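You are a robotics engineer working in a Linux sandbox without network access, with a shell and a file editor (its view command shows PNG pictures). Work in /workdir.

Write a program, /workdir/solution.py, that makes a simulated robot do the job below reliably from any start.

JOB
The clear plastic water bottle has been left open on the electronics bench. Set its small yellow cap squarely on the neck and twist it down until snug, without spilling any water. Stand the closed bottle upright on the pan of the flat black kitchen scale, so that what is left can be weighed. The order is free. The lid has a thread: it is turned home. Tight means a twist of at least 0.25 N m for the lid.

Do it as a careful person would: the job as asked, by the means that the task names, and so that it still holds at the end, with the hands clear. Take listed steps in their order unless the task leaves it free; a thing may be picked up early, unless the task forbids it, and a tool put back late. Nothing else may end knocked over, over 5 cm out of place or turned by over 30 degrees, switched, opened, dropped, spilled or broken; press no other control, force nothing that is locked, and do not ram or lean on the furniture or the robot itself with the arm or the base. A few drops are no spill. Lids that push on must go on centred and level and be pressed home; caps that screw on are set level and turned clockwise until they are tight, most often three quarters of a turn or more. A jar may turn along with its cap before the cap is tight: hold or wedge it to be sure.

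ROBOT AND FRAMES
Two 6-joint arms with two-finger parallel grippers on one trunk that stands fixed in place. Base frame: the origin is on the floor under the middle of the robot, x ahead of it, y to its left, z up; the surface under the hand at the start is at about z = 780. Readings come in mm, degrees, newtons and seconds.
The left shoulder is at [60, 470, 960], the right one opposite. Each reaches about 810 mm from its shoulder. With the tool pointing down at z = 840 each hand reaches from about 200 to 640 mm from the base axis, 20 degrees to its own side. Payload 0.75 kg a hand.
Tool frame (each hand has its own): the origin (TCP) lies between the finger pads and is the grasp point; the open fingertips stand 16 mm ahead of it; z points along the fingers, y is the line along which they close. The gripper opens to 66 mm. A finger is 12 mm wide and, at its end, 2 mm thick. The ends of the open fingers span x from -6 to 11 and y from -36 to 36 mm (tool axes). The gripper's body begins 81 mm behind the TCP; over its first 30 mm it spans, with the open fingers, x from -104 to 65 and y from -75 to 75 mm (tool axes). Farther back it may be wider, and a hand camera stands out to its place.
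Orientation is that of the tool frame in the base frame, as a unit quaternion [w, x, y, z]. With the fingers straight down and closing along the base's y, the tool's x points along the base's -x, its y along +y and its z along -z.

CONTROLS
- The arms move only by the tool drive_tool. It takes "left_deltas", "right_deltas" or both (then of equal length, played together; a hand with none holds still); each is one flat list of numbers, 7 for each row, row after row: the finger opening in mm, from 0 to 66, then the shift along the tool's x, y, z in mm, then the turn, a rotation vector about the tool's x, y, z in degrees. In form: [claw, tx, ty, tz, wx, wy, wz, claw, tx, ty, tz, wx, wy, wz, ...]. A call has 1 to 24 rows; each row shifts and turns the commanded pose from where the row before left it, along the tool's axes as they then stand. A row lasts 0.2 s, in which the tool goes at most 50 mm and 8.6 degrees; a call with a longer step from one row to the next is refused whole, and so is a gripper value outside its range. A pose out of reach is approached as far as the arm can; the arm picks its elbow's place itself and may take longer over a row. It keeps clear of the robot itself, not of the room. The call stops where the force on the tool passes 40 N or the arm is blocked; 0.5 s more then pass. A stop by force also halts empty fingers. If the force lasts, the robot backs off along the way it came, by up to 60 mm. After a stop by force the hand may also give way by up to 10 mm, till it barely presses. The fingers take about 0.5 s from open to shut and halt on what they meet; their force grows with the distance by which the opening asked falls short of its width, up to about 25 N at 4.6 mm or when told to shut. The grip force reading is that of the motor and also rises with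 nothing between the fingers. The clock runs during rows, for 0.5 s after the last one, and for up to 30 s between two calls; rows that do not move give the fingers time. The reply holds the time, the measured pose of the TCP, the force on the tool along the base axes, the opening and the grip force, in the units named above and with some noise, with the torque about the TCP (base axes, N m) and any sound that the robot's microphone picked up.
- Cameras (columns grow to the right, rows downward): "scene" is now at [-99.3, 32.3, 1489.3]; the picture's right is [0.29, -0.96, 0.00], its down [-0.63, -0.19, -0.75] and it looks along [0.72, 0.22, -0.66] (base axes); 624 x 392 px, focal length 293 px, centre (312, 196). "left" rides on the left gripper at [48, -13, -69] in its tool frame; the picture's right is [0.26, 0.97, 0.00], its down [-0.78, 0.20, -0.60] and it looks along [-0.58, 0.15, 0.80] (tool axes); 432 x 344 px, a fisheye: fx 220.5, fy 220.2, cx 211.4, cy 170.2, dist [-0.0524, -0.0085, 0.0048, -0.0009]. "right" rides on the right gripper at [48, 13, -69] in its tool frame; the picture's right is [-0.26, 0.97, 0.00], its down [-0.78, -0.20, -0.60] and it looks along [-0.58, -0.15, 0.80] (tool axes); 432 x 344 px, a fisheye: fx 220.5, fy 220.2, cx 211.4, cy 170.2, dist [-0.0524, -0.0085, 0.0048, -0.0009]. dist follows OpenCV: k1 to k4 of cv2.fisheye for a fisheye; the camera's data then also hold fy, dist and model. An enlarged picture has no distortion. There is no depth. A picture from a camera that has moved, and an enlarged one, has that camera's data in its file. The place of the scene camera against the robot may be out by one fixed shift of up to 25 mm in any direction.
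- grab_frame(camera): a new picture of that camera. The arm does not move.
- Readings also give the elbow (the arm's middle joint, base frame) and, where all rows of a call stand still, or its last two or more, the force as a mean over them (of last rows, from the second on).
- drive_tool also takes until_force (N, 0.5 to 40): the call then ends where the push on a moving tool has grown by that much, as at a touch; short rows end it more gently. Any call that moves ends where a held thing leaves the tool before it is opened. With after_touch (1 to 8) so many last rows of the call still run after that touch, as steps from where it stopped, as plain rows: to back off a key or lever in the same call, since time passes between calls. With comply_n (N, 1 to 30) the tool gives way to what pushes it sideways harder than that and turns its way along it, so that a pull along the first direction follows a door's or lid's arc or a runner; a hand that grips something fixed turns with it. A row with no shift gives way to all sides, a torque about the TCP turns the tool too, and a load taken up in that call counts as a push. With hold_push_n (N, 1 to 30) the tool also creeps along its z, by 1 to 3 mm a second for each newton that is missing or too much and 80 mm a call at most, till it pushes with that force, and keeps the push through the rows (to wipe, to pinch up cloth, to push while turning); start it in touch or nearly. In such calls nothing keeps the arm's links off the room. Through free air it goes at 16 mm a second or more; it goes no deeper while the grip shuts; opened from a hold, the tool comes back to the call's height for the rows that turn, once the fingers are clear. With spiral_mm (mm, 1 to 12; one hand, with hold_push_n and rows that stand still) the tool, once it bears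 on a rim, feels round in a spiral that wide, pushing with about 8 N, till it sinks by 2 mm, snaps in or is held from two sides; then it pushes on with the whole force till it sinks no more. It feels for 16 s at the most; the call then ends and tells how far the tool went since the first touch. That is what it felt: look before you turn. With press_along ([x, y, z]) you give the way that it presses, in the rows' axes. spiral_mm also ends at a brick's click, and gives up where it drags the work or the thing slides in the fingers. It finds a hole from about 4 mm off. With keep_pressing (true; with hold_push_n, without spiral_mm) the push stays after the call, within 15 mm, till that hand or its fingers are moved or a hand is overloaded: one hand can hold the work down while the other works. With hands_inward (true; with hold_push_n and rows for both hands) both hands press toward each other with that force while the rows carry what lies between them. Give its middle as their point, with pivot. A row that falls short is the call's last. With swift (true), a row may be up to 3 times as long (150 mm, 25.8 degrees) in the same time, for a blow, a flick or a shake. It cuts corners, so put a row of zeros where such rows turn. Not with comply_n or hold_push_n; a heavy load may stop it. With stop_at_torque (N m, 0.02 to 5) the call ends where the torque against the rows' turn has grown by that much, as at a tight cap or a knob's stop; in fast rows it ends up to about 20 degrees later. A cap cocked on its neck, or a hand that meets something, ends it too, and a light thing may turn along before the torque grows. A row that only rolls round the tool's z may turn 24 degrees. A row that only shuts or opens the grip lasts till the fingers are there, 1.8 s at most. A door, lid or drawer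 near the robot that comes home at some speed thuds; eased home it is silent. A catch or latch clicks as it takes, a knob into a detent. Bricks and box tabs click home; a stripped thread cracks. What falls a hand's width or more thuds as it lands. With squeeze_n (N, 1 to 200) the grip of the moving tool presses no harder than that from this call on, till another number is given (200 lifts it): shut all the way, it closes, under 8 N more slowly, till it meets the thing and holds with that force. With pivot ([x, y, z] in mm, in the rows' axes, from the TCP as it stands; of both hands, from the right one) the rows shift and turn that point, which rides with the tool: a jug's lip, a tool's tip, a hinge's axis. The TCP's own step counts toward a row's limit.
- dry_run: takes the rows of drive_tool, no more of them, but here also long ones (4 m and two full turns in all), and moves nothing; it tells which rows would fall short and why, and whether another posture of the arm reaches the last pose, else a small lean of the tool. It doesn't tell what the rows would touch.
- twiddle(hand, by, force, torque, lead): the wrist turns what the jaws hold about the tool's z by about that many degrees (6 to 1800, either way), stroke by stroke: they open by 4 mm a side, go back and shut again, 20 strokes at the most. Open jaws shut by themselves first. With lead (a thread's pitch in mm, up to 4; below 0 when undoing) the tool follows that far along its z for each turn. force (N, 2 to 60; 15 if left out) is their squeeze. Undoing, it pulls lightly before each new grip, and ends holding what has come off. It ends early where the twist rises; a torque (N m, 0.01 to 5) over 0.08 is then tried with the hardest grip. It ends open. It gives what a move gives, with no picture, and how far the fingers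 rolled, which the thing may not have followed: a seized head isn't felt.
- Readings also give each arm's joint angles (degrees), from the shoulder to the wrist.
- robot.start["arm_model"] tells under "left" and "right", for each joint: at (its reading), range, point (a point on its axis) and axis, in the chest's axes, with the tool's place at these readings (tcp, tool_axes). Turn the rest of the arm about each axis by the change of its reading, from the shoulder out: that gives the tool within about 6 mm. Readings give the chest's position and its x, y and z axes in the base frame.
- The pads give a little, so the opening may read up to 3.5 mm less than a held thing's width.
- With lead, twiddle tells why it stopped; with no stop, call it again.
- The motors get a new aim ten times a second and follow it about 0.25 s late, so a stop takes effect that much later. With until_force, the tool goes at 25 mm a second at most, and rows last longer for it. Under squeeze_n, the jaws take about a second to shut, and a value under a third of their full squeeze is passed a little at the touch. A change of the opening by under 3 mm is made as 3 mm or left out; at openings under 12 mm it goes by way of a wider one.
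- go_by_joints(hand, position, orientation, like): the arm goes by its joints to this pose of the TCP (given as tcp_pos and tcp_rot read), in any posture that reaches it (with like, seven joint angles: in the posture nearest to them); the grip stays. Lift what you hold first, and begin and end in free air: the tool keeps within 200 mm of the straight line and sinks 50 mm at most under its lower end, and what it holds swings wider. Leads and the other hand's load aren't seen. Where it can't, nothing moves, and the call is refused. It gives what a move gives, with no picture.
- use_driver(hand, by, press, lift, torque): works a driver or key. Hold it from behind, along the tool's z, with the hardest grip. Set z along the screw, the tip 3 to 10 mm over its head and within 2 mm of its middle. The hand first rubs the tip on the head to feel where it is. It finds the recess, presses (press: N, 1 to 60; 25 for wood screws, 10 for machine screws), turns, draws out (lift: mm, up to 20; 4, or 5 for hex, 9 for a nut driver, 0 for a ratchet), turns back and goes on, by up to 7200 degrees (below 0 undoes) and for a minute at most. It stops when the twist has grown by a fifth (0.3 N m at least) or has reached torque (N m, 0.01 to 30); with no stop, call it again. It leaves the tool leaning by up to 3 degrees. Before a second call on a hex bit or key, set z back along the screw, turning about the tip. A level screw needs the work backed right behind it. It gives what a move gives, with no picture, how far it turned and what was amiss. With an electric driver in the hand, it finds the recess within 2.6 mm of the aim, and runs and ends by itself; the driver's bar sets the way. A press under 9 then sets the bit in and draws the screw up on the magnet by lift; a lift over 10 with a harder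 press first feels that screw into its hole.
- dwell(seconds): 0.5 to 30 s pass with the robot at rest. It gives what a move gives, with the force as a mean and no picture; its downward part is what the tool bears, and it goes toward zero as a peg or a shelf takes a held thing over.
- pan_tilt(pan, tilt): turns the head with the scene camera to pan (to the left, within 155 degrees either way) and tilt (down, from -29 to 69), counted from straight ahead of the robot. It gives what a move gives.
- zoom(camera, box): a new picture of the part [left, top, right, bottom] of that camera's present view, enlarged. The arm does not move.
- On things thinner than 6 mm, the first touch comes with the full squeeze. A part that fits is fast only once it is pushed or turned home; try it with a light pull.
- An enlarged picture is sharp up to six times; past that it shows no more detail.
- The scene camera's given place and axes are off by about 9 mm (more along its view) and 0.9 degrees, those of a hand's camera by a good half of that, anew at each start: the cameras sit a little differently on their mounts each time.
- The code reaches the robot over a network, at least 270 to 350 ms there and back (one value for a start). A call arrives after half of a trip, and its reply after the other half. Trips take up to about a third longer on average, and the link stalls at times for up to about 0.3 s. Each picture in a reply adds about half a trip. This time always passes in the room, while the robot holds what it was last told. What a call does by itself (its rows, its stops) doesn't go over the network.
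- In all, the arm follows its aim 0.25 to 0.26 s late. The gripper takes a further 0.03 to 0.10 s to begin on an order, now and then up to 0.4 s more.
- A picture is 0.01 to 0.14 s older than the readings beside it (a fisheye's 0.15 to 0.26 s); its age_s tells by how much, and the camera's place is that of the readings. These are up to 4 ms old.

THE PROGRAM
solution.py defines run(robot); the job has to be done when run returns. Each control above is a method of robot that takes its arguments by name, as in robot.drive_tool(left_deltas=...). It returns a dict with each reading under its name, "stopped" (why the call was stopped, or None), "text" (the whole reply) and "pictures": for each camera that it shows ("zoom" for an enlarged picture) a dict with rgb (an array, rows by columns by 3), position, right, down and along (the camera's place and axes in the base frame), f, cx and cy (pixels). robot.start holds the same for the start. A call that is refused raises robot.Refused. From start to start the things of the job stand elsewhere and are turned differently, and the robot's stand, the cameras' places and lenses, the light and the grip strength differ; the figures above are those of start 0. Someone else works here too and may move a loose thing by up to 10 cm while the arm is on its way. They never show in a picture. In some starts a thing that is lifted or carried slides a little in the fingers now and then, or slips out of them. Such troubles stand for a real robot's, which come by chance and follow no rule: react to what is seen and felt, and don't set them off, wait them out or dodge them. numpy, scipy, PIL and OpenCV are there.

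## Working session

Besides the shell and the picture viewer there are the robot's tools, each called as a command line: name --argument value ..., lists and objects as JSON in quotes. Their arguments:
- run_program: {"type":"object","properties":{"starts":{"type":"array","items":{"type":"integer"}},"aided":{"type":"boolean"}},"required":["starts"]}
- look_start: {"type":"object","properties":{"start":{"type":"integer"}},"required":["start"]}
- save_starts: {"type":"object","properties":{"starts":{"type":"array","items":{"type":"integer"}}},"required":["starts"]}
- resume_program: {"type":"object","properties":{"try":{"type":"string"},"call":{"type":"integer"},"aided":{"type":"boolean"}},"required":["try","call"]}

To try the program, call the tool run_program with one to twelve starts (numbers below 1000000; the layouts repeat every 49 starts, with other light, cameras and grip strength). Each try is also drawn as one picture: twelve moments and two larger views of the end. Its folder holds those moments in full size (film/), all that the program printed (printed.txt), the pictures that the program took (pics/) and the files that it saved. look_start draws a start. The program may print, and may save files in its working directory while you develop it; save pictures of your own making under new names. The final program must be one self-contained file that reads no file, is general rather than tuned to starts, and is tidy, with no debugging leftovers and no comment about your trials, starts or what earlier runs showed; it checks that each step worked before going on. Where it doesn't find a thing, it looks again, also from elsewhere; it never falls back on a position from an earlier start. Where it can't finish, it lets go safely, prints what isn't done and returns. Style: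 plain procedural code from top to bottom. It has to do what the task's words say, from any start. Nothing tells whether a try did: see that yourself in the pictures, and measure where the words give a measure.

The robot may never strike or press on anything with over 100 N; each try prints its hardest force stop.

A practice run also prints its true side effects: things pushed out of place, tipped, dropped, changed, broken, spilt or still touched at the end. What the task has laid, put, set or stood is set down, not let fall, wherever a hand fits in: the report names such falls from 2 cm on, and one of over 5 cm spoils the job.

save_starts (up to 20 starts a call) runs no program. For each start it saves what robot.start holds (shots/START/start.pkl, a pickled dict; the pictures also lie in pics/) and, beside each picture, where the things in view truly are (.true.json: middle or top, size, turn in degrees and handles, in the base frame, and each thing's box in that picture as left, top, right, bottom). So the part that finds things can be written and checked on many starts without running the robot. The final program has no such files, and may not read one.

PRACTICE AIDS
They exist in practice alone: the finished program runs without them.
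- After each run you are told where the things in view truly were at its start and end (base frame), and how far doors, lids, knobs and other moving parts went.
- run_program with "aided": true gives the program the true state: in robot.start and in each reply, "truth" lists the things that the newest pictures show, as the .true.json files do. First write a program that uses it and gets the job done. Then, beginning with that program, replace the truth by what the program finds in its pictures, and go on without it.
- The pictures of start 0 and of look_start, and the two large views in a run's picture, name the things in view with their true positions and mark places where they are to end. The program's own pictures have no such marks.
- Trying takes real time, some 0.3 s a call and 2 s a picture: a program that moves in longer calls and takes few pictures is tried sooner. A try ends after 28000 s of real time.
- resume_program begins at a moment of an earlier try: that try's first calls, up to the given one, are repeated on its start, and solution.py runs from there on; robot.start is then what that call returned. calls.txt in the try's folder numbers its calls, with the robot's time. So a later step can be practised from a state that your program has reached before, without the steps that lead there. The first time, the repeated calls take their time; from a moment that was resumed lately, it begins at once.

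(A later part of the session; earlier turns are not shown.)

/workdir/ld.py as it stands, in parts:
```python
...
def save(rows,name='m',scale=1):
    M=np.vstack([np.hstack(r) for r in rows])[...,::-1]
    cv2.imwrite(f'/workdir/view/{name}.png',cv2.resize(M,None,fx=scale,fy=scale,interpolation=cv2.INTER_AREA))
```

View /workdir/runs/055_start2023/film.png

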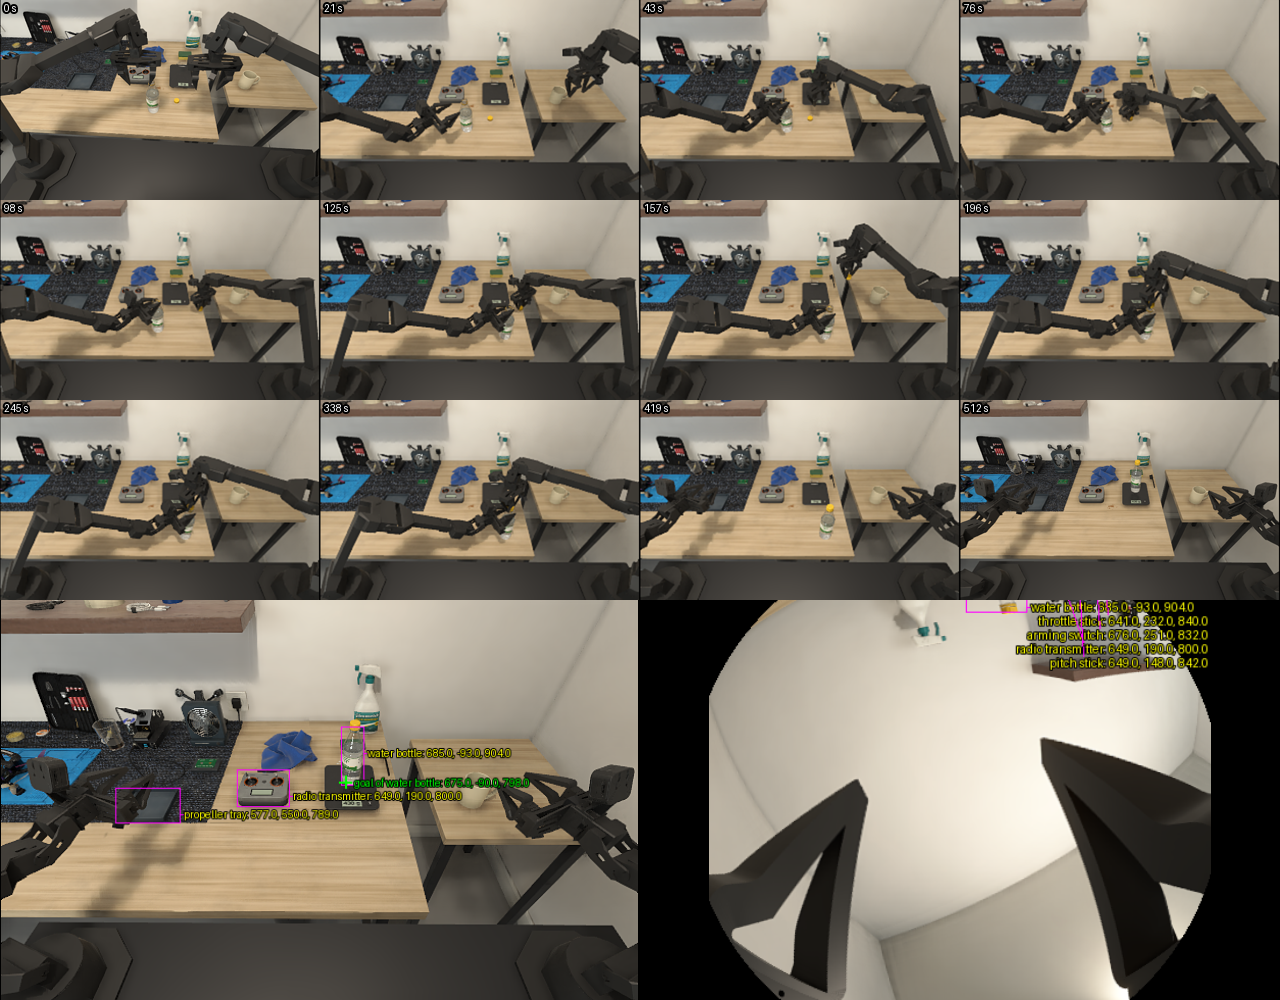

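View /workdir/runs/055_start2029/film.png

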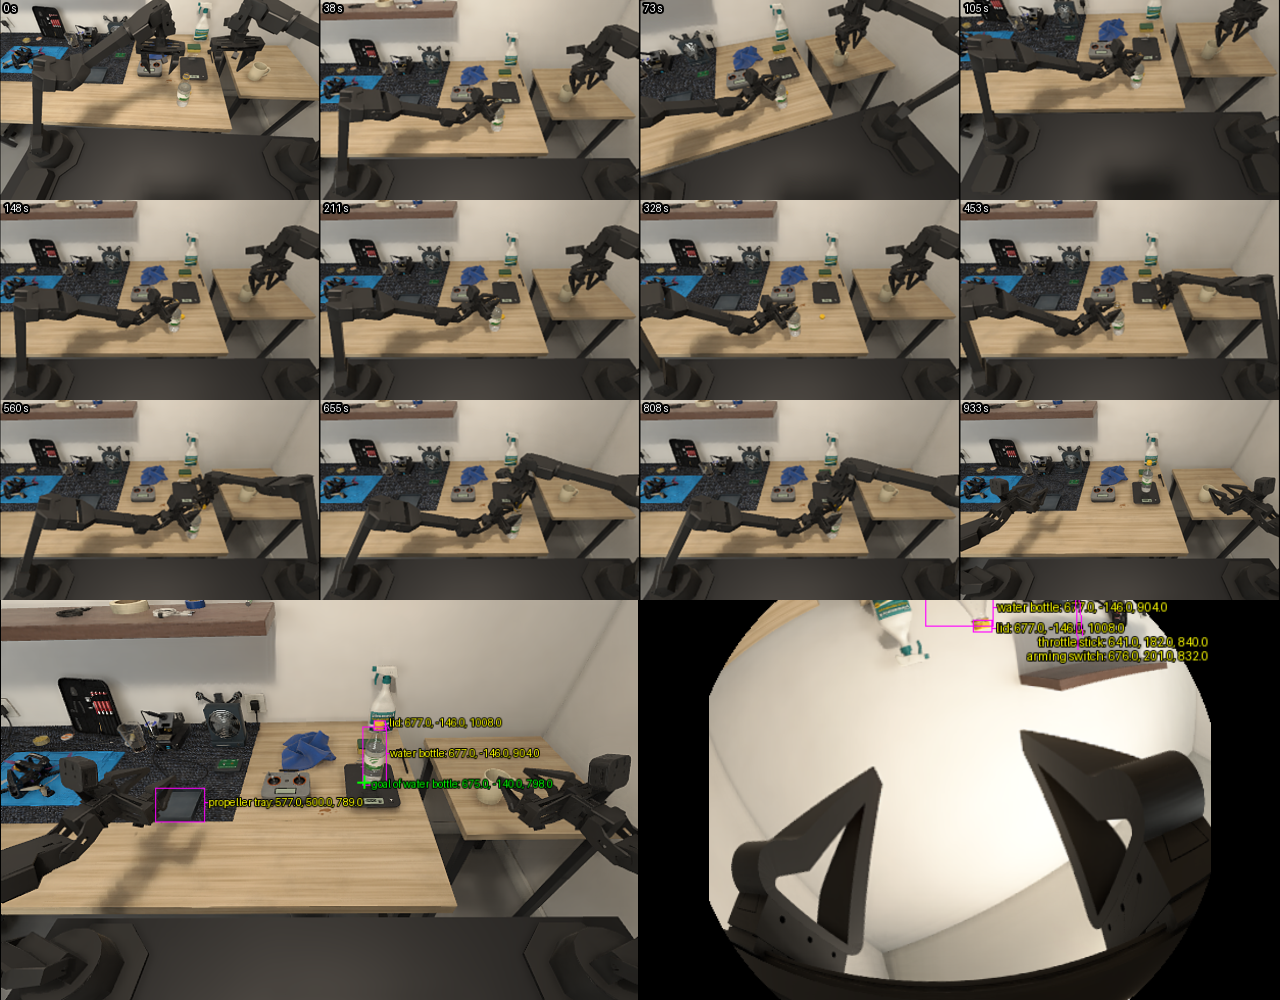

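```bash
cd /workdir && cat ev.py | head -60; python3 ev.py 055; ls runs/055_start2029; cat runs/055_start2029/printed.txt; head -5 runs/055_start2029/calls.txt
```

```text
import sys,re,glob
# one-line event trace of each start of a run
for d in sorted(glob.glob(f'runs/{sys.argv[1]}_start*'),key=lambda x:int(x.split('start')[1])):
    if len(sys.argv)>2 and d.split('start')[1] not in sys.argv[2:]: continue
    out=[];legs=0;tw=[]
    for l in open(d+'/dev.txt'):
        m=re.match(r'\s*([\d.]+) #(\d+) (.*)',l)
        if not m: continue
        t=m[3];n=m[2]
        if t.startswith('carry'): legs+=1; continue
        if t.startswith('twist'): tw.append(t.split()); continue
        e=None
        if t.startswith('gripped'): e='%s%s@%s'%(t.split()[1][0].upper(),re.search(r' w ([\d.]+)',t)[1],n)
        elif t.startswith('yellow') and float(t.split()[2])<0.6: e='SLID'
        elif t.startswith('cap sits'):
            v=[float(x) for x in re.search(r'\[(.*)\]',t)[1].split()]
            if abs(v[2]-17)>2.5 or abs(v[0]-1.8)>2.5: e='capslid(%.0f,%.0f)'%(v[0],v[2])
        elif t.startswith('put down'): e='putdown'
        elif t.startswith('RESULT'): e='gap%.1f'%float(t.split()[-1])
        elif '>>' in t: e='LEFT' if 'left the tool' in t else 'FORCE@'+n if 'force' in t else 'heard(%s)@%s'%(t.split('heard: ')[1][:14],n) if 'heard' in t else t[:70]
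        elif t.startswith('CHECK'): e='off'+re.sub(r'\s+',' ',t.split('off')[1])
        elif t.startswith(('GIVEUP','INJECT')): e=t
        elif 'checkpoint' in t and ('tight' in t): e='T%s:%s'%(tw[-1][1],tw[-1][2]) if tw else 'T'
        if e:
            if legs: out.append('c%d'%legs); legs=0
            out.append(e)
    print(d.split('_')[1],' '.join(out))
calls.txt
film
film.png
pics
printed.txt
solution.py
Done: the cap is tight and the bottle stands on the pan.
1 1.9 s drive_tool
2 4.8 s drive_tool
3 8.1 s go_by_joints
4 9.6 s pan_tilt
5 9.9 s grab_frameTraceback (most recent call last):
  File "/workdir/ev.py", line 6, in <module>
    for l in open(d+'/dev.txt'):
             ~~~~^^^^^^^^^^^^^^
FileNotFoundError: [Errno 2] No such file or directory: 'runs/055_start2021/dev.txt'
```

```bash
cd /workdir && for s in 2025 2029; do echo $s; awk '{print $4}' runs/055_start$s/calls.txt | uniq -c | awk '{printf "%s*%s ", substr($2,1,5),$1}' | cut -c1-2500; echo; ls runs/055_start$s/pics | wc -l; done; ls runs/055_start2029/pics | head -20; sed -n 1,200p solution.py
```

```text
2025
drive*2 go_by*1 pan_t*1 grab_*1 zoom*3 drive*1 zoom*2 drive*1 zoom*1 drive*1 zoom*1 drive*2 zoom*1 drive*6 zoom*3 drive*1 zoom*1 drive*1 zoom*1 drive*1 zoom*1 drive*1 zoom*1 drive*1 zoom*1 drive*17 zoom*1 drive*2 zoom*1 drive*2 zoom*1 drive*4 zoom*1 drive*1 zoom*1 drive*1 zoom*1 drive*1 zoom*1 drive*1 zoom*1 drive*1 zoom*1 drive*1 zoom*1 drive*1 zoom*1 drive*1 zoom*1 drive*15 zoom*1 drive*2 zoom*1 drive*2 zoom*1 drive*6 zoom*2 drive*1 zoom*1 drive*5 zoom*1 drive*7 zoom*1 drive*6 zoom*1 drive*5 zoom*2 drive*1 zoom*1 drive*1 zoom*1 drive*1 zoom*1 drive*1 zoom*1 drive*1 zoom*1 drive*11 zoom*1 drive*1 zoom*1 drive*2 zoom*1 drive*2 zoom*1 drive*3 zoom*1 drive*1 zoom*1 drive*1 zoom*1 drive*1 zoom*1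 drive*1 zoom*1 drive*1 zoom*1 drive*1 zoom*1 drive*1 zoom*1 drive*1 zoom*1 drive*1 zoom*1 drive*1 zoom*1 drive*11 zoom*1 drive*2 zoom*1 drive*2 zoom*1 drive*5 zoom*1 drive*4 zoom*1 drive*3 zoom*1 drive*1 zoom*2 drive*1 zoom*1 drive*2 zoom*1 drive*1 zoom*1 drive*3 zoom*1 drive*1 zoom*2 drive*3 zoom*1 drive*6 zoom*1 drive*71 zoom*1 drive*21 zoom*1 drive*1 zoom*1 drive*7 zoom*1 drive*13 zoom*1 drive*1 zoom*1 drive*7 zoom*1 drive*14 zoom*1 drive*1 zoom*1 drive*7 zoom*1 drive*12 zoom*1 drive*4 go_by*1 drive*3 zoom*1 drive*3 go_by*1 zoom*5 drive*1 zoom*1 drive*1 zoom*1 drive*1 zoom*1 drive*1 zoom*1 drive*4 zoom*2 drive*1 zoom*1 drive*1 zoom*1 drive*1 zoom*1 drive*1 zoom*1 drive*1 zoom*1 drive*1 zoom*1 drive*1 zoom*1 drive*1 zoom*1 drive*1 zoom*1 drive*1 zoom*1 drive*1 zoom*1 drive*1 zoom*1 drive*1 zoom*1 drive*1 zoom*1 drive*1 zoom*1 drive*1 zoom*3 drive*14 zoom*1 drive*1 zoom*1 drive*1 zoom*1 drive*3 go_by*1 zoom*3 

252
2029
drive*2 go_by*1 pan_t*1 grab_*1 zoom*5 drive*1 zoom*2 drive*1 zoom*2 drive*1 zoom*2 drive*2 zoom*1 drive*8 zoom*11 pan_t*1 grab_*1 zoom*11 pan_t*1 grab_*1 zoom*11 pan_t*1 grab_*1 zoom*11 pan_t*1 grab_*1 zoom*11 drive*1 dwell*1 grab_*1 zoom*9 drive*1 dwell*1 grab_*1 zoom*1 drive*1 zoom*1 drive*1 zoom*1 drive*1 zoom*1 drive*1 zoom*1 drive*1 zoom*1 drive*5 zoom*1 drive*3 go_by*1 pan_t*1 grab_*1 zoom*2 drive*1 zoom*1 drive*1 zoom*1 drive*1 zoom*1 drive*1 zoom*1 drive*3 zoom*1 drive*1 zoom*1 drive*1 zoom*1 drive*1 zoom*1 drive*1 zoom*1 drive*1 zoom*1 drive*5 zoom*1 drive*3 go_by*1 zoom*2 drive*1 zoom*1 drive*1 zoom*1 drive*1 zoom*1 drive*2 zoom*1 drive*3 zoom*1 drive*1 zoom*1 drive*1 zoom*1 drive*1 zoom*1 drive*1 zoom*1 drive*1 zoom*1 drive*17 zoom*1 drive*2 zoom*1 drive*2 zoom*1 drive*7 zoom*1 drive*1 zoom*1 drive*1 zoom*1 drive*1 zoom*1 drive*1 zoom*1 drive*1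 zoom*1 drive*1 zoom*1 drive*1 zoom*1 drive*1 zoom*1 drive*1 zoom*1 drive*1 zoom*1 drive*13 zoom*1 drive*2 zoom*1 drive*2 zoom*1 drive*11 zoom*2 drive*1 zoom*2 drive*3 zoom*1 drive*6 zoom*1 drive*7 zoom*1 drive*6 zoom*2 drive*1 zoom*1 drive*1 zoom*1 drive*1 zoom*1 drive*5 zoom*1 drive*3 go_by*1 zoom*5 drive*1 zoom*1 drive*1 zoom*1 drive*1 zoom*1 drive*1 zoom*1 drive*4 zoom*1 drive*1 zoom*1 drive*1 zoom*1 drive*1 zoom*1 drive*16 zoom*1 drive*2 zoom*1 drive*2 zoom*1 drive*8 zoom*1 drive*1 zoom*1 drive*1 zoom*1 drive*1 zoom*1 drive*1 zoom*1 drive*5 zoom*1 drive*3 go_by*1 zoom*6 drive*1 zoom*1 drive*1 zoom*1 drive*1 zoom*1 drive*1 zoom*1 drive*5 zoom*1 drive*1 zoom*1 drive*1 zoom*1 drive*1 zoom*1 drive*1 zoom*1 drive*1 zoom*1 drive*1 zoom*1 drive*1 zoom*1 drive*1 zoom*1 drive*1 zoom*1 drive*1 zoom*1 drive*12 zoom*1 drive*2 zoom*1 drive*2 zoom*1 drive*9 zoom*1 drive*7 zoom*1 drive*3 zoom*1 drive*1 zoom*2 drive*2 zoom*1 drive*4 zoom*1 drive*36 zoom*1 drive*1 zoom*1 drive*7 zoom*1 drive*19 zoom*1 drive*1 zoom*1 drive*5 zoom*1 drive*13 zoom*1 drive*1 zoom*1 drive*7 zoom*1 drive*17 zoom*1 drive*4 go_by*1 drive*3 zoom*1 drive*3 go_by*1 zoom*5 drive*1 zoom*1 drive*1 zoom*1 drive*1 zoom*1 drive*1 zoom*1 drive*5 zoom*2 drive*1 zoom*1 drive*1 zoom*1 drive*1 zoom*1 drive*1 zoom*1 drive*1 zoom*1 drive*1 zoom*1 drive*1 zoom*1 drive*1 zoom*1 drive*1 zoom*1 drive*1 zoom*1 drive*1 zoom*1 drive*1 zoom*1 drive*1 zoom*1 drive*1 zoom*1 drive*1 zoom*1 drive*1 zoom*3 drive*15 zoom*1 drive*3 go_by*1 zoom*3 

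492
000_left.json
000_left.png
000_right.json
000_right.png
000_scene.json
000_scene.png
006_scene.json
006_scene.png
007_zoom.json
007_zoom.png
008_zoom.json
008_zoom.png
009_zoom.json
009_zoom.png
010_zoom.json
010_zoom.png
011_zoom.json
011_zoom.png
014_zoom.json
014_zoom.png
"""Screw the yellow cap onto the open water bottle and stand the bottle on the kitchen scale.

The clear bottle is found by the yellow ring on its neck. The left hand holds it on the bench, while the
right hand sets the cap on and screws it down from above; the right hand then carries it to the scale.
Units are mm, degrees, N and N m; places are in the base frame.
"""
from types import SimpleNamespace

import cv2
import numpy as np
from scipy.optimize import least_squares
from scipy.spatial.transform import Rotation

UP = np.array([0.0, 0.0, 1.0])
STILL = (np.zeros(3), np.zeros(3))

# The robot.
SHOULDER = {"left": np.array([60.0, 470.0, 960.0]), "right": np.array([60.0, -470.0, 960.0])}
WRIST_TO_TCP = 200.0
FINGER_X = 2.5                  # middle of the fingers along the tool's x
TOP_DOWN_REACH = 590.0          # from the shoulder, with the fingers straight down
MOST_SAG = 45.0                 # how far a loaded hand may stick below its aim
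TRAVEL_SAG = 0.032              # how far it trails below its aim while it moves outward, per mm of reach
SETTLING = 4.0                  # how far a lifted bottle sinks against the tool's reading

# The things.
BENCH = 780.0
CAP_RADIUS = 15.35
CAP_HEIGHT = 13.0
CAP_PROFILE = [(CAP_RADIUS, 0.3), (CAP_RADIUS, 11.3), (14.9, 12.5), (13.8, CAP_HEIGHT)]  # (radius, height)
RING_RADIUS = 15.25
RING_ABOVE_FOOT = 197.0
CAP_ABOVE_FOOT = 204.0          # base of the cap when it is screwed down
RIM_ABOVE_RING = 12.2
MOUTH_RADIUS = 11.1
BODY_BELOW_RING = 55.0
BODY_RADIUS = 29.9
NECK_HEIGHTS = (165.0, 275.0)   # where a hand sees the ring or the cap above the bench, allowing for its lean
SCALE_SIZE = (220.0, 170.0)
SCALE_HEIGHT = 18.0
PAN_BEHIND_MIDDLE = 18.0
DISPLAY_BEFORE_MIDDLE = 70.0

# How far the bottle may be from the pan's middle to count as on the pan, over the scale, or near it.
ON_PAN = 35.0
ON_SCALE = 130.0
NEAR_SCALE = 195.0

# Places chosen for the reach of the arms; the bottle and the cap are put aside by these shifts from the work spot.
WORK_SPOT = np.array([340.0, -125.0, BENCH])
BOTTLE_ASIDE = np.array([40.0, 265.0, 0.0])
CAP_ASIDE = np.array([145.0, -93.0, 0.0])
PARK = {"left": np.array([350.0, 360.0, 1100.0]), "right": np.array([330.0, -360.0, 1100.0])}
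LOOK_OUTS = np.array([[390.0, -260.0, 1090.0], [330.0, -130.0, 1110.0]])
HEAD_POSES = [(0, 44), (-12, 36), (18, 48), (-18, 52), (0, 58)]

# Gripping and carrying; the bottle's grips are counted down from its ring.
NECK_GRIP = 3.0
CLOSED_GRIP = 7.0
SHOULDER_GRIP = 28.0
CAP_IN_TOOL = np.array([1.8, 0.0, 17.0])
CARRY_HEIGHT = 11.0
SCALE_CARRY_HEIGHT = 43.0
BOTTLE_STATIONS = [(110, 15), (70, 0), (35, -5)]

# Seating and screwing; views and offsets are shifts across the tool, tried in turn.
NECK_VIEWS = [(0, 0)] * 4 + [(15, 0), (0, 0), (-15, 0), (0, 0), (0, 15), (0, 0), (0, -15), (0, 0), (0, 0)]
SEAT_OFFSETS = [(0, 0), (0, 0), (-0.9, 0), (0.9, 0), (0, -0.9), (0, 0.9), (0, 0),
                (-1.1, -1.1), (1.1, 1.1), (-1.1, 1.1), (1.1, -1.1), (-1.8, 0), (1.8, 0)]
STROKE = 91.0
HOLD_DOWN = 15.0
CAP_PUSH = 3.0
RISING_TWIST = 0.17
SNUG_TWIST = 0.3
FIRM_TWIST = 0.45


class GiveUp(Exception):
    """The job cannot be finished."""


# ---------------------------------------------------------------- geometry

def unit(vector):
    return vector / np.linalg.norm(vector, axis=-1, keepdims=True)


def flat(vector):
    """The horizontal part of a vector."""
    return np.array([vector[0], vector[1], 0.0])


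def length(vector):
    return float(np.linalg.norm(vector))


def rotation(degrees):
    return Rotation.from_rotvec(np.radians(degrees)).as_matrix()


def turn_between(first, second):
    """The rotation vector, in base axes, that takes one orientation to the other."""
    return np.degrees(Rotation.from_matrix(second @ first.T).as_rotvec())


def outward(hand, place):
    """The level direction from a hand's shoulder to a place."""
    return unit(flat(place - SHOULDER[hand]))


def facing(hand, place, pitch):
    """Tool axes in line with the arm, with the fingers pitched down by so many degrees."""
    ahead = outward(hand, place)
    across = np.cross(UP, ahead)
    along = rotation(pitch * across) @ ahead
    return np.column_stack([np.cross(across, along), across, along])


def within_reach(place, distance):
    """A place drawn in toward the right shoulder until it is at most that far from it, at height zero."""
    return flat(place) - max(0, length(flat(place - SHOULDER["right"])) - distance) * outward("right", place)


def circle(centre, radius, count=120):
    """Points of a level circle."""
    angles = np.linspace(0, 2 * np.pi, count, endpoint=False)
    return centre + radius * np.column_stack([np.cos(angles), np.sin(angles), 0 * angles])


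# ---------------------------------------------------------------- motion

def read_pose(bot, hand):
    """The place and axes of a tool as the motors give them."""
    w, x, y, z = bot.now[hand + "_tcp_rot"]
    return np.array(bot.now[hand + "_tcp_pos"], float), Rotation.from_quat([x, y, z, w]).as_matrix()


def pose(bot, hand):
    """The place and axes of a tool, corrected for the lean that its camera has shown."""
    place, axes = read_pose(bot, hand)
    return place, bot.lean[hand] @ axes


def drive(bot, hand, steps, **options):
    """Play (shift, turn) steps given in base axes. Returns whether all of them ran."""
    for first in range(0, len(steps), 24):
        place, axes = bot.aim[hand]
        rows = []
        for shift, turn in steps[first:first + 24]:
            rows += [bot.jaw[hand], *(shift @ axes), *(turn @ axes)]
            place, axes = place + shift, rotation(turn) @ axes
        bot.now = bot.robot.drive_tool(**{hand + "_deltas": [float(x) for x in rows]}, **options)
        reply = bot.now["text"]
        if bot.now["stopped"] or "commanded pose is now" in reply or "out of reach" in reply:
            read_place, read_axes = read_pose(bot, hand)
            bot.aim[hand] = (place if "short by 0.0 mm" in reply else read_place), read_axes
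            return False
        bot.aim[hand] = place, axes
    return True


def shift_by(bot, hand, shift, turn=np.zeros(3), step=25.0, **options):
    """Shift and turn the commanded pose evenly, by at most `step` mm a row."""
    count = int(np.ceil(max(length(shift) / step, length(turn) / min(6.0, step / 3), 1)))
    return drive(bot, hand, [(shift / count, turn / count)] * count + [STILL], **options)


def move(bot, hand, place, axes, step=25.0):
    """Command a pose; joint friction leaves the tool up to about a centimetre from it."""
    aim_place, aim_axes = bot.aim[hand]
    return shift_by(bot, hand, place - aim_place, turn_between(aim_axes, axes), step)


def nudge(bot, hand, shift):
    """Make a small shift with base, elbow and wrist alone, since the shoulder sticks by far the most."""
    place, axes = pose(bot, hand)
    across = np.cross(UP, outward(hand, place))
    hinges = np.array([UP, across, across])
    levers = place - np.array([SHOULDER[hand], bot.now[hand + "_elbow"], place - WRIST_TO_TCP * axes[:, 2]])
    angles = np.linalg.solve(np.cross(hinges, levers).T, shift)
    return shift_by(bot, hand, shift, np.degrees(angles @ hinges), step=4.0)


def reach(bot, hand, place, axes, within=1.0, step=15.0):
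    """Bring the measured tool to a pose by repeated corrections. Returns whether it got there."""
    for _ in range(7):
        now_place, now_axes = pose(bot, hand)
        miss = place - now_place
        if length(miss) < within:
            return True
        if length(miss) < 6:
            nudge(bot, hand, 0.8 * miss)
        elif not shift_by(bot, hand, miss, turn_between(now_axes, axes), step):
            return False
    return length(place - pose(bot, hand)[0]) < within + 2


def is_level(bot, hand):
    """Whether the fingers point ahead rather than down."""
    return pose(bot, hand)[1][2, 2] > -0.5
```

run_program --starts '[2033,2034,2035,2036,2037,2038,2039,2040,2041,2042,2043,2044]' --aided false

```text
start 2033: the program ran to its end; ended at 522 s after 379 calls; force stops 0; side effects: none; picture: runs/056_start2033/film.png
truly, at the start (base frame, mm): water bottle middle [497.0, 53.0, 886.0], turned -121.0 degrees; kitchen scale pan top [675.0, -90.0, 798.0], turned -90.0 degrees; lid middle [450.0, -50.0, 786.0], turned -90.0 degrees
truly, at the end (base frame, mm): water bottle middle [680.0, -79.0, 904.0], turned -163.0 degrees; kitchen scale pan top [675.0, -90.0, 798.0], turned -90.0 degrees; throttle stick middle [641.0, 232.0, 840.0], turned to -0.0 degrees (shut 0.0, open 48.0); arming switch middle [676.0, 251.0, 832.0], turned to -0.0 degrees (shut 0.0, open 40.0); kitchen scale tare button middle [571.0, -145.0, 799.0], slid to -0.0 (shut 0.0, open 2.0); propeller tray middle [577.0, 550.0, 789.0], turned -90.0 degrees
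truly, parts that move: throttle stick turns from 0 (shut) to 48 (open) degrees: -0 at the start, -0 to -0 on the way, -0 at the end; kitchen scale tare button slides from 0 (shut) to 2 (open) mm: -0 at the start, -0 to -0 on the way, -0 at the end; arming switch turns from 0 (shut) to 40 (open) degrees: -0 at the start, -0 to -0 on the way, -0 at the end; pitch stick turns from 0 (shut) to 24 (open) degrees: -0 at the start, -0 to -0 on the way, -0 at the end; radio power key slides from 0 (shut) to 2 (open) mm: -0 at the start, -0 to -0 on the way, -0 at the end; flux remover spray trigger turns from 0 (shut) to 20 (open) degrees: -0 at the start, -0 to -0 on the way, -0 at the end
Done: the cap is tight and the bottle stands on the pan.

start 2034: the program ran to its end; ended at 673 s after 460 calls; force stops 0; side effects: none; picture: runs/056_start2034/film.png
truly, at the start (base frame, mm): water bottle middle [447.0, 30.0, 886.0], turned -103.0 degrees; kitchen scale pan top [675.0, -90.0, 798.0], turned -90.0 degrees; lid middle [450.0, -50.0, 786.0], turned -90.0 degrees
truly, at the end (base frame, mm): water bottle middle [680.0, -91.0, 904.0], turned -138.0 degrees; kitchen scale pan top [675.0, -90.0, 798.0], turned -90.0 degrees; throttle stick middle [641.0, 232.0, 840.0], turned to -0.0 degrees (shut 0.0, open 48.0); kitchen scale tare button middle [571.0, -145.0, 799.0], slid to -0.0 (shut 0.0, open 2.0); arming switch middle [676.0, 251.0, 832.0], turned to -0.0 degrees (shut 0.0, open 40.0); propeller tray middle [577.0, 550.0, 789.0], turned -90.0 degrees; radio power key middle [649.0, 190.0, 820.0], slid to -0.0 (shut 0.0, open 2.0); pitch stick middle [649.0, 148.0, 842.0], turned to -0.0 degrees (shut 0.0, open 24.0); radio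 transmitter middle [649.0, 190.0, 800.0], turned -90.0 degrees; lid middle [680.0, -91.0, 1008.0], turned -6.0 degrees
truly, parts that move: throttle stick turns from 0 (shut) to 48 (open) degrees: -0 at the start, -0 to -0 on the way, -0 at the end; arming switch turns from 0 (shut) to 40 (open) degrees: -0 at the start, -0 to -0 on the way, -0 at the end; kitchen scale tare button slides from 0 (shut) to 2 (open) mm: -0 at the start, -0 to -0 on the way, -0 at the end; radio power key slides from 0 (shut) to 2 (open) mm: -0 at the start, -0 to -0 on the way, -0 at the end; pitch stick turns from 0 (shut) to 24 (open) degrees: -0 at the start, -0 to -0 on the way, -0 at the end; flux remover spray trigger turns from 0 (shut) to 20 (open) degrees: -0 at the start, -0 to -0 on the way, -0 at the end
Done: the cap is tight and the bottle stands on the pan.

start 2035: the program ran to its end; ended at 500 s after 362 calls; force stops 0; side effects: none; picture: runs/056_start2035/film.png
truly, at the start (base frame, mm): water bottle middle [361.0, 63.0, 886.0], turned 133.0 degrees; kitchen scale pan top [675.0, -90.0, 798.0], turned -90.0 degrees; lid middle [450.0, -50.0, 786.0], turned -90.0 degrees
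truly, at the end (base frame, mm): water bottle middle [672.0, -81.0, 904.0], turned 109.0 degrees; kitchen scale pan top [675.0, -90.0, 798.0], turned -90.0 degrees; throttle stick middle [641.0, 232.0, 840.0], turned to -0.0 degrees (shut 0.0, open 48.0); propeller tray middle [577.0, 550.0, 789.0], turned -90.0 degrees; arming switch middle [676.0, 251.0, 832.0], turned to -0.0 degrees (shut 0.0, open 40.0); kitchen scale tare button middle [571.0, -145.0, 799.0], slid to -0.0 (shut 0.0, open 2.0); radio power key middle [649.0, 190.0, 820.0], slid to -0.0 (shut 0.0, open 2.0); radio transmitter middle [649.0, 190.0, 800.0], turned -90.0 degrees; pitch stick middle [649.0, 148.0, 842.0], turned to -0.0 degrees (shut 0.0, open 24.0)
truly, parts that move: throttle stick turns from 0 (shut) to 48 (open) degrees: -0 at the start, -0 to -0 on the way, -0 at the end; arming switch turns from 0 (shut) to 40 (open) degrees: -0 at the start, -0 to -0 on the way, -0 at the end; radio power key slides from 0 (shut) to 2 (open) mm: -0 at the start, -0 to -0 on the way, -0 at the end; kitchen scale tare button slides from 0 (shut) to 2 (open) mm: -0 at the start, -0 to -0 on the way, -0 at the end; pitch stick turns from 0 (shut) to 24 (open) degrees: -0 at the start, -0 to -0 on the way, -0 at the end; flux remover spray trigger turns from 0 (shut) to 20 (open) degrees: -0 at the start, -0 to -0 on the way, -0 at the end
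Done: the cap is tight and the bottle stands on the pan.

start 2036: the program ran to its end; ended at 627 s after 454 calls; force stops 0; side effects: none; picture: runs/056_start2036/film.png
truly, at the start (base frame, mm): water bottle middle [416.0, 1.0, 886.0], turned 112.0 degrees; kitchen scale pan top [675.0, -140.0, 798.0], turned -90.0 degrees; lid middle [450.0, -100.0, 786.0], turned -90.0 degrees
truly, at the end (base frame, mm): water bottle middle [683.0, -139.0, 904.0], turned 72.0 degrees; kitchen scale pan top [675.0, -140.0, 798.0], turned -90.0 degrees; kitchen scale tare button middle [571.0, -195.0, 799.0], slid to -0.0 (shut 0.0, open 2.0); lid middle [683.0, -139.0, 1008.0], turned -25.0 degrees; propeller tray middle [577.0, 500.0, 789.0], turned -90.0 degrees; throttle stick middle [641.0, 182.0, 840.0], turned to -0.0 degrees (shut 0.0, open 48.0); arming switch middle [676.0, 201.0, 832.0], turned to -0.0 degrees (shut 0.0, open 40.0)
truly, parts that move: kitchen scale tare button slides from 0 (shut) to 2 (open) mm: -0 at the start, -0 to -0 on the way, -0 at the end; throttle stick turns from 0 (shut) to 48 (open) degrees: -0 at the start, -0 to -0 on the way, -0 at the end; pitch stick turns from 0 (shut) to 24 (open) degrees: -0 at the start, -0 to -0 on the way, -0 at the end; radio power key slides from 0 (shut) to 2 (open) mm: -0 at the start, -0 to -0 on the way, -0 at the end; arming switch turns from 0 (shut) to 40 (open) degrees: -0 at the start, -0 to -0 on the way, -0 at the end; flux remover spray trigger turns from 0 (shut) to 20 (open) degrees: -0 at the start, -0 to -0 on the way, -0 at the end
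Done: the cap is tight and the bottle stands on the pan.

start 2037: the program ran to its end; ended at 575 s after 417 calls; force stops 0; side effects: none; picture: runs/056_start2037/film.png
truly, at the start (base frame, mm): water bottle middle [470.0, 175.0, 886.0], turned 138.0 degrees; kitchen scale pan top [675.0, -90.0, 798.0], turned -90.0 degrees; lid middle [450.0, -50.0, 786.0], turned -90.0 degrees
truly, at the end (base frame, mm): water bottle middle [687.0, -91.0, 904.0], turned 74.0 degrees; kitchen scale pan top [675.0, -90.0, 798.0], turned -90.0 degrees; throttle stick middle [641.0, 232.0, 840.0], turned to -0.0 degrees (shut 0.0, open 48.0); propeller tray middle [577.0, 550.0, 789.0], turned -90.0 degrees; arming switch middle [676.0, 251.0, 832.0], turned to -0.0 degrees (shut 0.0, open 40.0); radio power key middle [649.0, 190.0, 820.0], slid to -0.0 (shut 0.0, open 2.0); kitchen scale tare button middle [571.0, -145.0, 799.0], slid to -0.0 (shut 0.0, open 2.0); radio transmitter middle [649.0, 190.0, 800.0], turned -90.0 degrees; pitch stick middle [649.0, 148.0, 842.0], turned to -0.0 degrees (shut 0.0, open 24.0)
truly, parts that move: kitchen scale tare button slides from 0 (shut) to 2 (open) mm: -0 at the start, -0 to -0 on the way, -0 at the end; pitch stick turns from 0 (shut) to 24 (open) degrees: -0 at the start, -0 to -0 on the way, -0 at the end; arming switch turns from 0 (shut) to 40 (open) degrees: -0 at the start, -0 to -0 on the way, -0 at the end; radio power key slides from 0 (shut) to 2 (open) mm: -0 at the start, -0 to -0 on the way, -0 at the end; throttle stick turns from 0 (shut) to 48 (open) degrees: -0 at the start, -0 to -0 on the way, -0 at the end; flux remover spray trigger turns from 0 (shut) to 20 (open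) degrees: -0 at the start, -0 to -0 on the way, -0 at the end
Done: the cap is tight and the bottle stands on the pan.

start 2038: the program ran to its end; ended at 533 s after 376 calls; force stops 0; side effects: none; picture: runs/056_start2038/film.png
truly, at the start (base frame, mm): water bottle middle [389.0, 14.0, 886.0], turned 171.0 degrees; kitchen scale pan top [675.0, -90.0, 798.0], turned -90.0 degrees; lid middle [450.0, -50.0, 786.0], turned -90.0 degrees
truly, at the end (base frame, mm): water bottle middle [662.0, -78.0, 904.0], turned 140.0 degrees; throttle stick middle [641.0, 232.0, 840.0], turned to -0.0 degrees (shut 0.0, open 48.0); propeller tray middle [577.0, 550.0, 789.0], turned -90.0 degrees; kitchen scale tare button middle [571.0, -145.0, 799.0], slid to -0.0 (shut 0.0, open 2.0); arming switch middle [676.0, 251.0, 832.0], turned to -0.0 degrees (shut 0.0, open 40.0); radio power key middle [649.0, 190.0, 820.0], slid to -0.0 (shut 0.0, open 2.0); lid middle [662.0, -78.0, 1008.0], turned -10.0 degrees; mug middle [640.0, -510.0, 787.0], turned -90.0 degrees; radio transmitter middle [649.0, 190.0, 800.0], turned -90.0 degrees
truly, parts that move: throttle stick turns from 0 (shut) to 48 (open) degrees: -0 at the start, -0 to -0 on the way, -0 at the end; arming switch turns from 0 (shut) to 40 (open) degrees: -0 at the start, -0 to -0 on the way, -0 at the end; kitchen scale tare button slides from 0 (shut) to 2 (open) mm: -0 at the start, -0 to -0 on the way, -0 at the end; radio power key slides from 0 (shut) to 2 (open) mm: -0 at the start, -0 to -0 on the way, -0 at the end; pitch stick turns from 0 (shut) to 24 (open) degrees: -0 at the start, -0 to -0 on the way, -0 at the end; flux remover spray trigger turns from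 0 (shut) to 20 (open) degrees: -0 at the start, -0 to -0 on the way, -0 at the end
Done: the cap is tight and the bottle stands on the pan.

start 2039: the program ran to its end; ended at 548 s after 388 calls; force stops 0; side effects: none; picture: runs/056_start2039/film.png
truly, at the start (base frame, mm): water bottle middle [419.0, 98.0, 886.0], turned 17.0 degrees; kitchen scale pan top [675.0, -90.0, 798.0], turned -90.0 degrees; lid middle [450.0, -50.0, 786.0], turned -90.0 degrees
truly, at the end (base frame, mm): water bottle middle [666.0, -78.0, 904.0], turned -4.0 degrees; kitchen scale pan top [675.0, -90.0, 798.0], turned -90.0 degrees; throttle stick middle [641.0, 232.0, 840.0], turned to -0.0 degrees (shut 0.0, open 48.0); propeller tray middle [577.0, 550.0, 789.0], turned -90.0 degrees; kitchen scale tare button middle [571.0, -145.0, 799.0], slid to -0.0 (shut 0.0, open 2.0); arming switch middle [676.0, 251.0, 832.0], turned to -0.0 degrees (shut 0.0, open 40.0); lid middle [666.0, -78.0, 1008.0], turned -12.0 degrees; radio power key middle [649.0, 190.0, 820.0], slid to -0.0 (shut 0.0, open 2.0); radio transmitter middle [649.0, 190.0, 800.0], turned -90.0 degrees; pitch stick middle [649.0, 148.0, 842.0], turned to -0.0 degrees (shut 0.0, open 24.0)
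truly, parts that move: throttle stick turns from 0 (shut) to 48 (open) degrees: -0 at the start, -0 to -0 on the way, -0 at the end; kitchen scale tare button slides from 0 (shut) to 2 (open) mm: -0 at the start, -0 to -0 on the way, -0 at the end; pitch stick turns from 0 (shut) to 24 (open) degrees: -0 at the start, -0 to -0 on the way, -0 at the end; arming switch turns from 0 (shut) to 40 (open) degrees: -0 at the start, -0 to -0 on the way, -0 at the end; flux remover spray trigger turns from 0 (shut) to 20 (open) degrees: -0 at the start, -0 to -0 on the way, -0 at the end; radio power key slides from 0 (shut) to 2 (open) mm: -0 at the start, -0 to -0 on the way, -0 at the end
Done: the cap is tight and the bottle stands on the pan.

start 2040: the program ran to its end; ended at 626 s after 507 calls; force stops 0; side effects: none; picture: runs/056_start2040/film.png
truly, at the start (base frame, mm): water bottle middle [372.0, -64.0, 886.0], turned 129.0 degrees; kitchen scale pan top [675.0, -140.0, 798.0], turned -90.0 degrees; lid middle [450.0, -100.0, 786.0], turned -90.0 degrees; kitchen scale middle [657.0, -140.0, 789.0], turned -90.0 degrees
truly, at the end (base frame, mm): water bottle middle [700.0, -138.0, 904.0], turned 103.0 degrees; kitchen scale pan top [675.0, -140.0, 798.0], turned -90.0 degrees; propeller tray middle [577.0, 500.0, 789.0], turned -90.0 degrees; kitchen scale tare button middle [571.0, -195.0, 799.0], slid to -0.0 (shut 0.0, open 2.0); throttle stick middle [641.0, 182.0, 840.0], turned to -0.0 degrees (shut 0.0, open 48.0); lid middle [700.0, -138.0, 1008.0], turned -11.0 degrees; arming switch middle [676.0, 201.0, 832.0], turned to -0.0 degrees (shut 0.0, open 40.0)
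truly, parts that move: kitchen scale tare button slides from 0 (shut) to 2 (open) mm: -0 at the start, -0 to -0 on the way, -0 at the end; throttle stick turns from 0 (shut) to 48 (open) degrees: -0 at the start, -0 to -0 on the way, -0 at the end; arming switch turns from 0 (shut) to 40 (open) degrees: -0 at the start, -0 to -0 on the way, -0 at the end; pitch stick turns from 0 (shut) to 24 (open) degrees: -0 at the start, -0 to -0 on the way, -0 at the end; radio power key slides from 0 (shut) to 2 (open) mm: -0 at the start, -0 to -0 on the way, -0 at the end; flux remover spray trigger turns from 0 (shut) to 20 (open) degrees: -0 at the start, -0 to -0 on the way, -0 at the end
Done: the cap is tight and the bottle stands on the pan.

start 2041: the program ran to its end; ended at 576 s after 443 calls; force stops 0; side effects: none; picture: runs/056_start2041/film.png
truly, at the start (base frame, mm): water bottle middle [379.0, -99.0, 886.0], turned -158.0 degrees; kitchen scale pan top [675.0, -190.0, 798.0], turned -90.0 degrees; lid middle [450.0, -150.0, 786.0], turned -90.0 degrees
truly, at the end (base frame, mm): water bottle middle [680.0, -189.0, 904.0], turned 158.0 degrees; kitchen scale pan top [675.0, -190.0, 798.0], turned -90.0 degrees; kitchen scale tare button middle [571.0, -245.0, 799.0], slid to -0.0 (shut 0.0, open 2.0); lid middle [680.0, -189.0, 1008.0], turned -16.0 degrees; propeller tray middle [577.0, 450.0, 789.0], turned -90.0 degrees; throttle stick middle [641.0, 132.0, 840.0], turned to -0.0 degrees (shut 0.0, open 48.0)
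truly, parts that move: kitchen scale tare button slides from 0 (shut) to 2 (open) mm: -0 at the start, -0 to -0 on the way, -0 at the end; throttle stick turns from 0 (shut) to 48 (open) degrees: -0 at the start, -0 to -0 on the way, -0 at the end; pitch stick turns from 0 (shut) to 24 (open) degrees: -0 at the start, -0 to -0 on the way, -0 at the end; radio power key slides from 0 (shut) to 2 (open) mm: -0 at the start, -0 to -0 on the way, -0 at the end; arming switch turns from 0 (shut) to 40 (open) degrees: -0 at the start, -0 to -0 on the way, -0 at the end; flux remover spray trigger turns from 0 (shut) to 20 (open) degrees: -0 at the start, -0 to -0 on the way, -0 at the end
Done: the cap is tight and the bottle stands on the pan.

start 2042: the program ran to its end; ended at 586 s after 414 calls; force stops 0; side effects: none; picture: runs/056_start2042/film.png
truly, at the start (base frame, mm): water bottle middle [452.0, 74.0, 886.0], turned 33.0 degrees; kitchen scale pan top [675.0, -140.0, 798.0], turned -90.0 degrees; lid middle [450.0, -100.0, 786.0], turned -90.0 degrees
truly, at the end (base frame, mm): water bottle middle [681.0, -138.0, 904.0], turned -16.0 degrees; kitchen scale pan top [675.0, -140.0, 798.0], turned -90.0 degrees; propeller tray middle [577.0, 500.0, 789.0], turned -90.0 degrees; kitchen scale tare button middle [571.0, -195.0, 799.0], slid to -0.0 (shut 0.0, open 2.0); throttle stick middle [641.0, 182.0, 840.0], turned to -0.0 degrees (shut 0.0, open 48.0); lid middle [681.0, -138.0, 1008.0], turned -29.0 degrees; arming switch middle [676.0, 201.0, 832.0], turned to -0.0 degrees (shut 0.0, open 40.0)
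truly, parts that move: kitchen scale tare button slides from 0 (shut) to 2 (open) mm: -0 at the start, -0 to -0 on the way, -0 at the end; throttle stick turns from 0 (shut) to 48 (open) degrees: -0 at the start, -0 to -0 on the way, -0 at the end; arming switch turns from 0 (shut) to 40 (open) degrees: -0 at the start, -0 to -0 on the way, -0 at the end; radio power key slides from 0 (shut) to 2 (open) mm: -0 at the start, -0 to -0 on the way, -0 at the end; pitch stick turns from 0 (shut) to 24 (open) degrees: -0 at the start, -0 to -0 on the way, -0 at the end; flux remover spray trigger turns from 0 (shut) to 20 (open) degrees: -0 at the start, -0 to -0 on the way, -0 at the end
Done: the cap is tight and the bottle stands on the pan.

start 2043: the program ran to its end; ended at 484 s after 361 calls; force stops 0; side effects: none; picture: runs/056_start2043/film.png
truly, at the start (base frame, mm): water bottle middle [442.0, -8.0, 886.0], turned 117.0 degrees; kitchen scale pan top [675.0, -190.0, 798.0], turned -90.0 degrees; lid middle [450.0, -150.0, 786.0], turned -90.0 degrees; kitchen scale middle [657.0, -190.0, 789.0], turned -90.0 degrees
truly, at the end (base frame, mm): water bottle middle [699.0, -198.0, 904.0], turned 71.0 degrees; kitchen scale pan top [675.0, -190.0, 798.0], turned -90.0 degrees; propeller tray middle [577.0, 450.0, 789.0], turned -90.0 degrees; kitchen scale tare button middle [571.0, -245.0, 799.0], slid to -0.0 (shut 0.0, open 2.0); lid middle [699.0, -198.0, 1008.0], turned -18.0 degrees
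truly, parts that move: kitchen scale tare button slides from 0 (shut) to 2 (open) mm: -0 at the start, -0 to -0 on the way, -0 at the end; throttle stick turns from 0 (shut) to 48 (open) degrees: -0 at the start, -0 to -0 on the way, -0 at the end; pitch stick turns from 0 (shut) to 24 (open) degrees: -0 at the start, -0 to -0 on the way, -0 at the end; radio power key slides from 0 (shut) to 2 (open) mm: -0 at the start, -0 to -0 on the way, -0 at the end; arming switch turns from 0 (shut) to 40 (open) degrees: -0 at the start, -0 to -0 on the way, -0 at the end; flux remover spray trigger turns from 0 (shut) to 20 (open) degrees: -0 at the start, -0 to -0 on the way, -0 at the end
Done: the cap is tight and the bottle stands on the pan.

start 2044: the program ran to its end; ended at 959 s after 714 calls; force stops 0; side effects: none; picture: runs/056_start2044/film.png
truly, at the start (base frame, mm): water bottle middle [480.0, -24.0, 886.0], turned -5.0 degrees; kitchen scale pan top [675.0, -190.0, 798.0], turned -90.0 degrees; lid middle [450.0, -150.0, 786.0], turned -90.0 degrees
truly, at the end (base frame, mm): water bottle middle [666.0, -183.0, 904.0], turned -52.0 degrees; kitchen scale pan top [675.0, -190.0, 798.0], turned -90.0 degrees; lid middle [666.0, -183.0, 1008.0], turned -8.0 degrees; kitchen scale tare button middle [571.0, -245.0, 799.0], slid to -0.0 (shut 0.0, open 2.0); propeller tray middle [577.0, 450.0, 789.0], turned -90.0 degrees; throttle stick middle [641.0, 132.0, 840.0], turned to -0.0 degrees (shut 0.0, open 48.0)
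truly, parts that move: kitchen scale tare button slides from 0 (shut) to 2 (open) mm: -0 at the start, -0 to -0 on the way, -0 at the end; throttle stick turns from 0 (shut) to 48 (open) degrees: -0 at the start, -0 to -0 on the way, -0 at the end; pitch stick turns from 0 (shut) to 24 (open) degrees: -0 at the start, -0 to -0 on the way, -0 at the end; radio power key slides from 0 (shut) to 2 (open) mm: -0 at the start, -0 to -0 on the way, -0 at the end; flux remover spray trigger turns from 0 (shut) to 20 (open) degrees: -0 at the start, -0 to -0 on the way, -0 at the end
Done: the cap is tight and the bottle stands on the pan.
```

```bash
cd /workdir && python3 - <<'E'
from PIL import Image, ImageDraw
import glob
ds=sorted(glob.glob('runs/055_start*')+glob.glob('runs/056_start*'))
W,H=200,260
im=Image.new('RGB',(W*8,H*3))
for i,d in enumerate(ds):
    zs=sorted(glob.glob(d+'/pics/*_zoom.png'))
    z=Image.open(zs[-1]).convert('RGB'); z.thumbnail((W,H))
    im.paste(z,((i%8)*W,(i//8)*H))
    ImageDraw.Draw(im).text(((i%8)*W+3,(i//8)*H+3),d[-4:],fill=(255,0,0))
im.save('pics/end_055_056.png')
im=Image.new('RGB',(W*8,H*3))
for i,d in enumerate(ds):
    f=Image.open(d+'/film.png').convert('RGB').crop((300,680,430,849)).resize((W,H),Image.LANCZOS)
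    im.paste(f,((i%8)*W,(i//8)*H))
    ImageDraw.Draw(im).text(((i%8)*W+3,(i//8)*H+3),d[-4:],fill=(255,0,0))
im.save('pics/end_055_056b.png')
E
ls runs/056_start2044/film
```

```text
00_0s.png
01_36s.png
02_74s.png
03_122s.png
04_178s.png
05_255s.png
06_351s.png
07_440s.png
08_576s.png
09_712s.png
10_834s.png
11_959s.png
```

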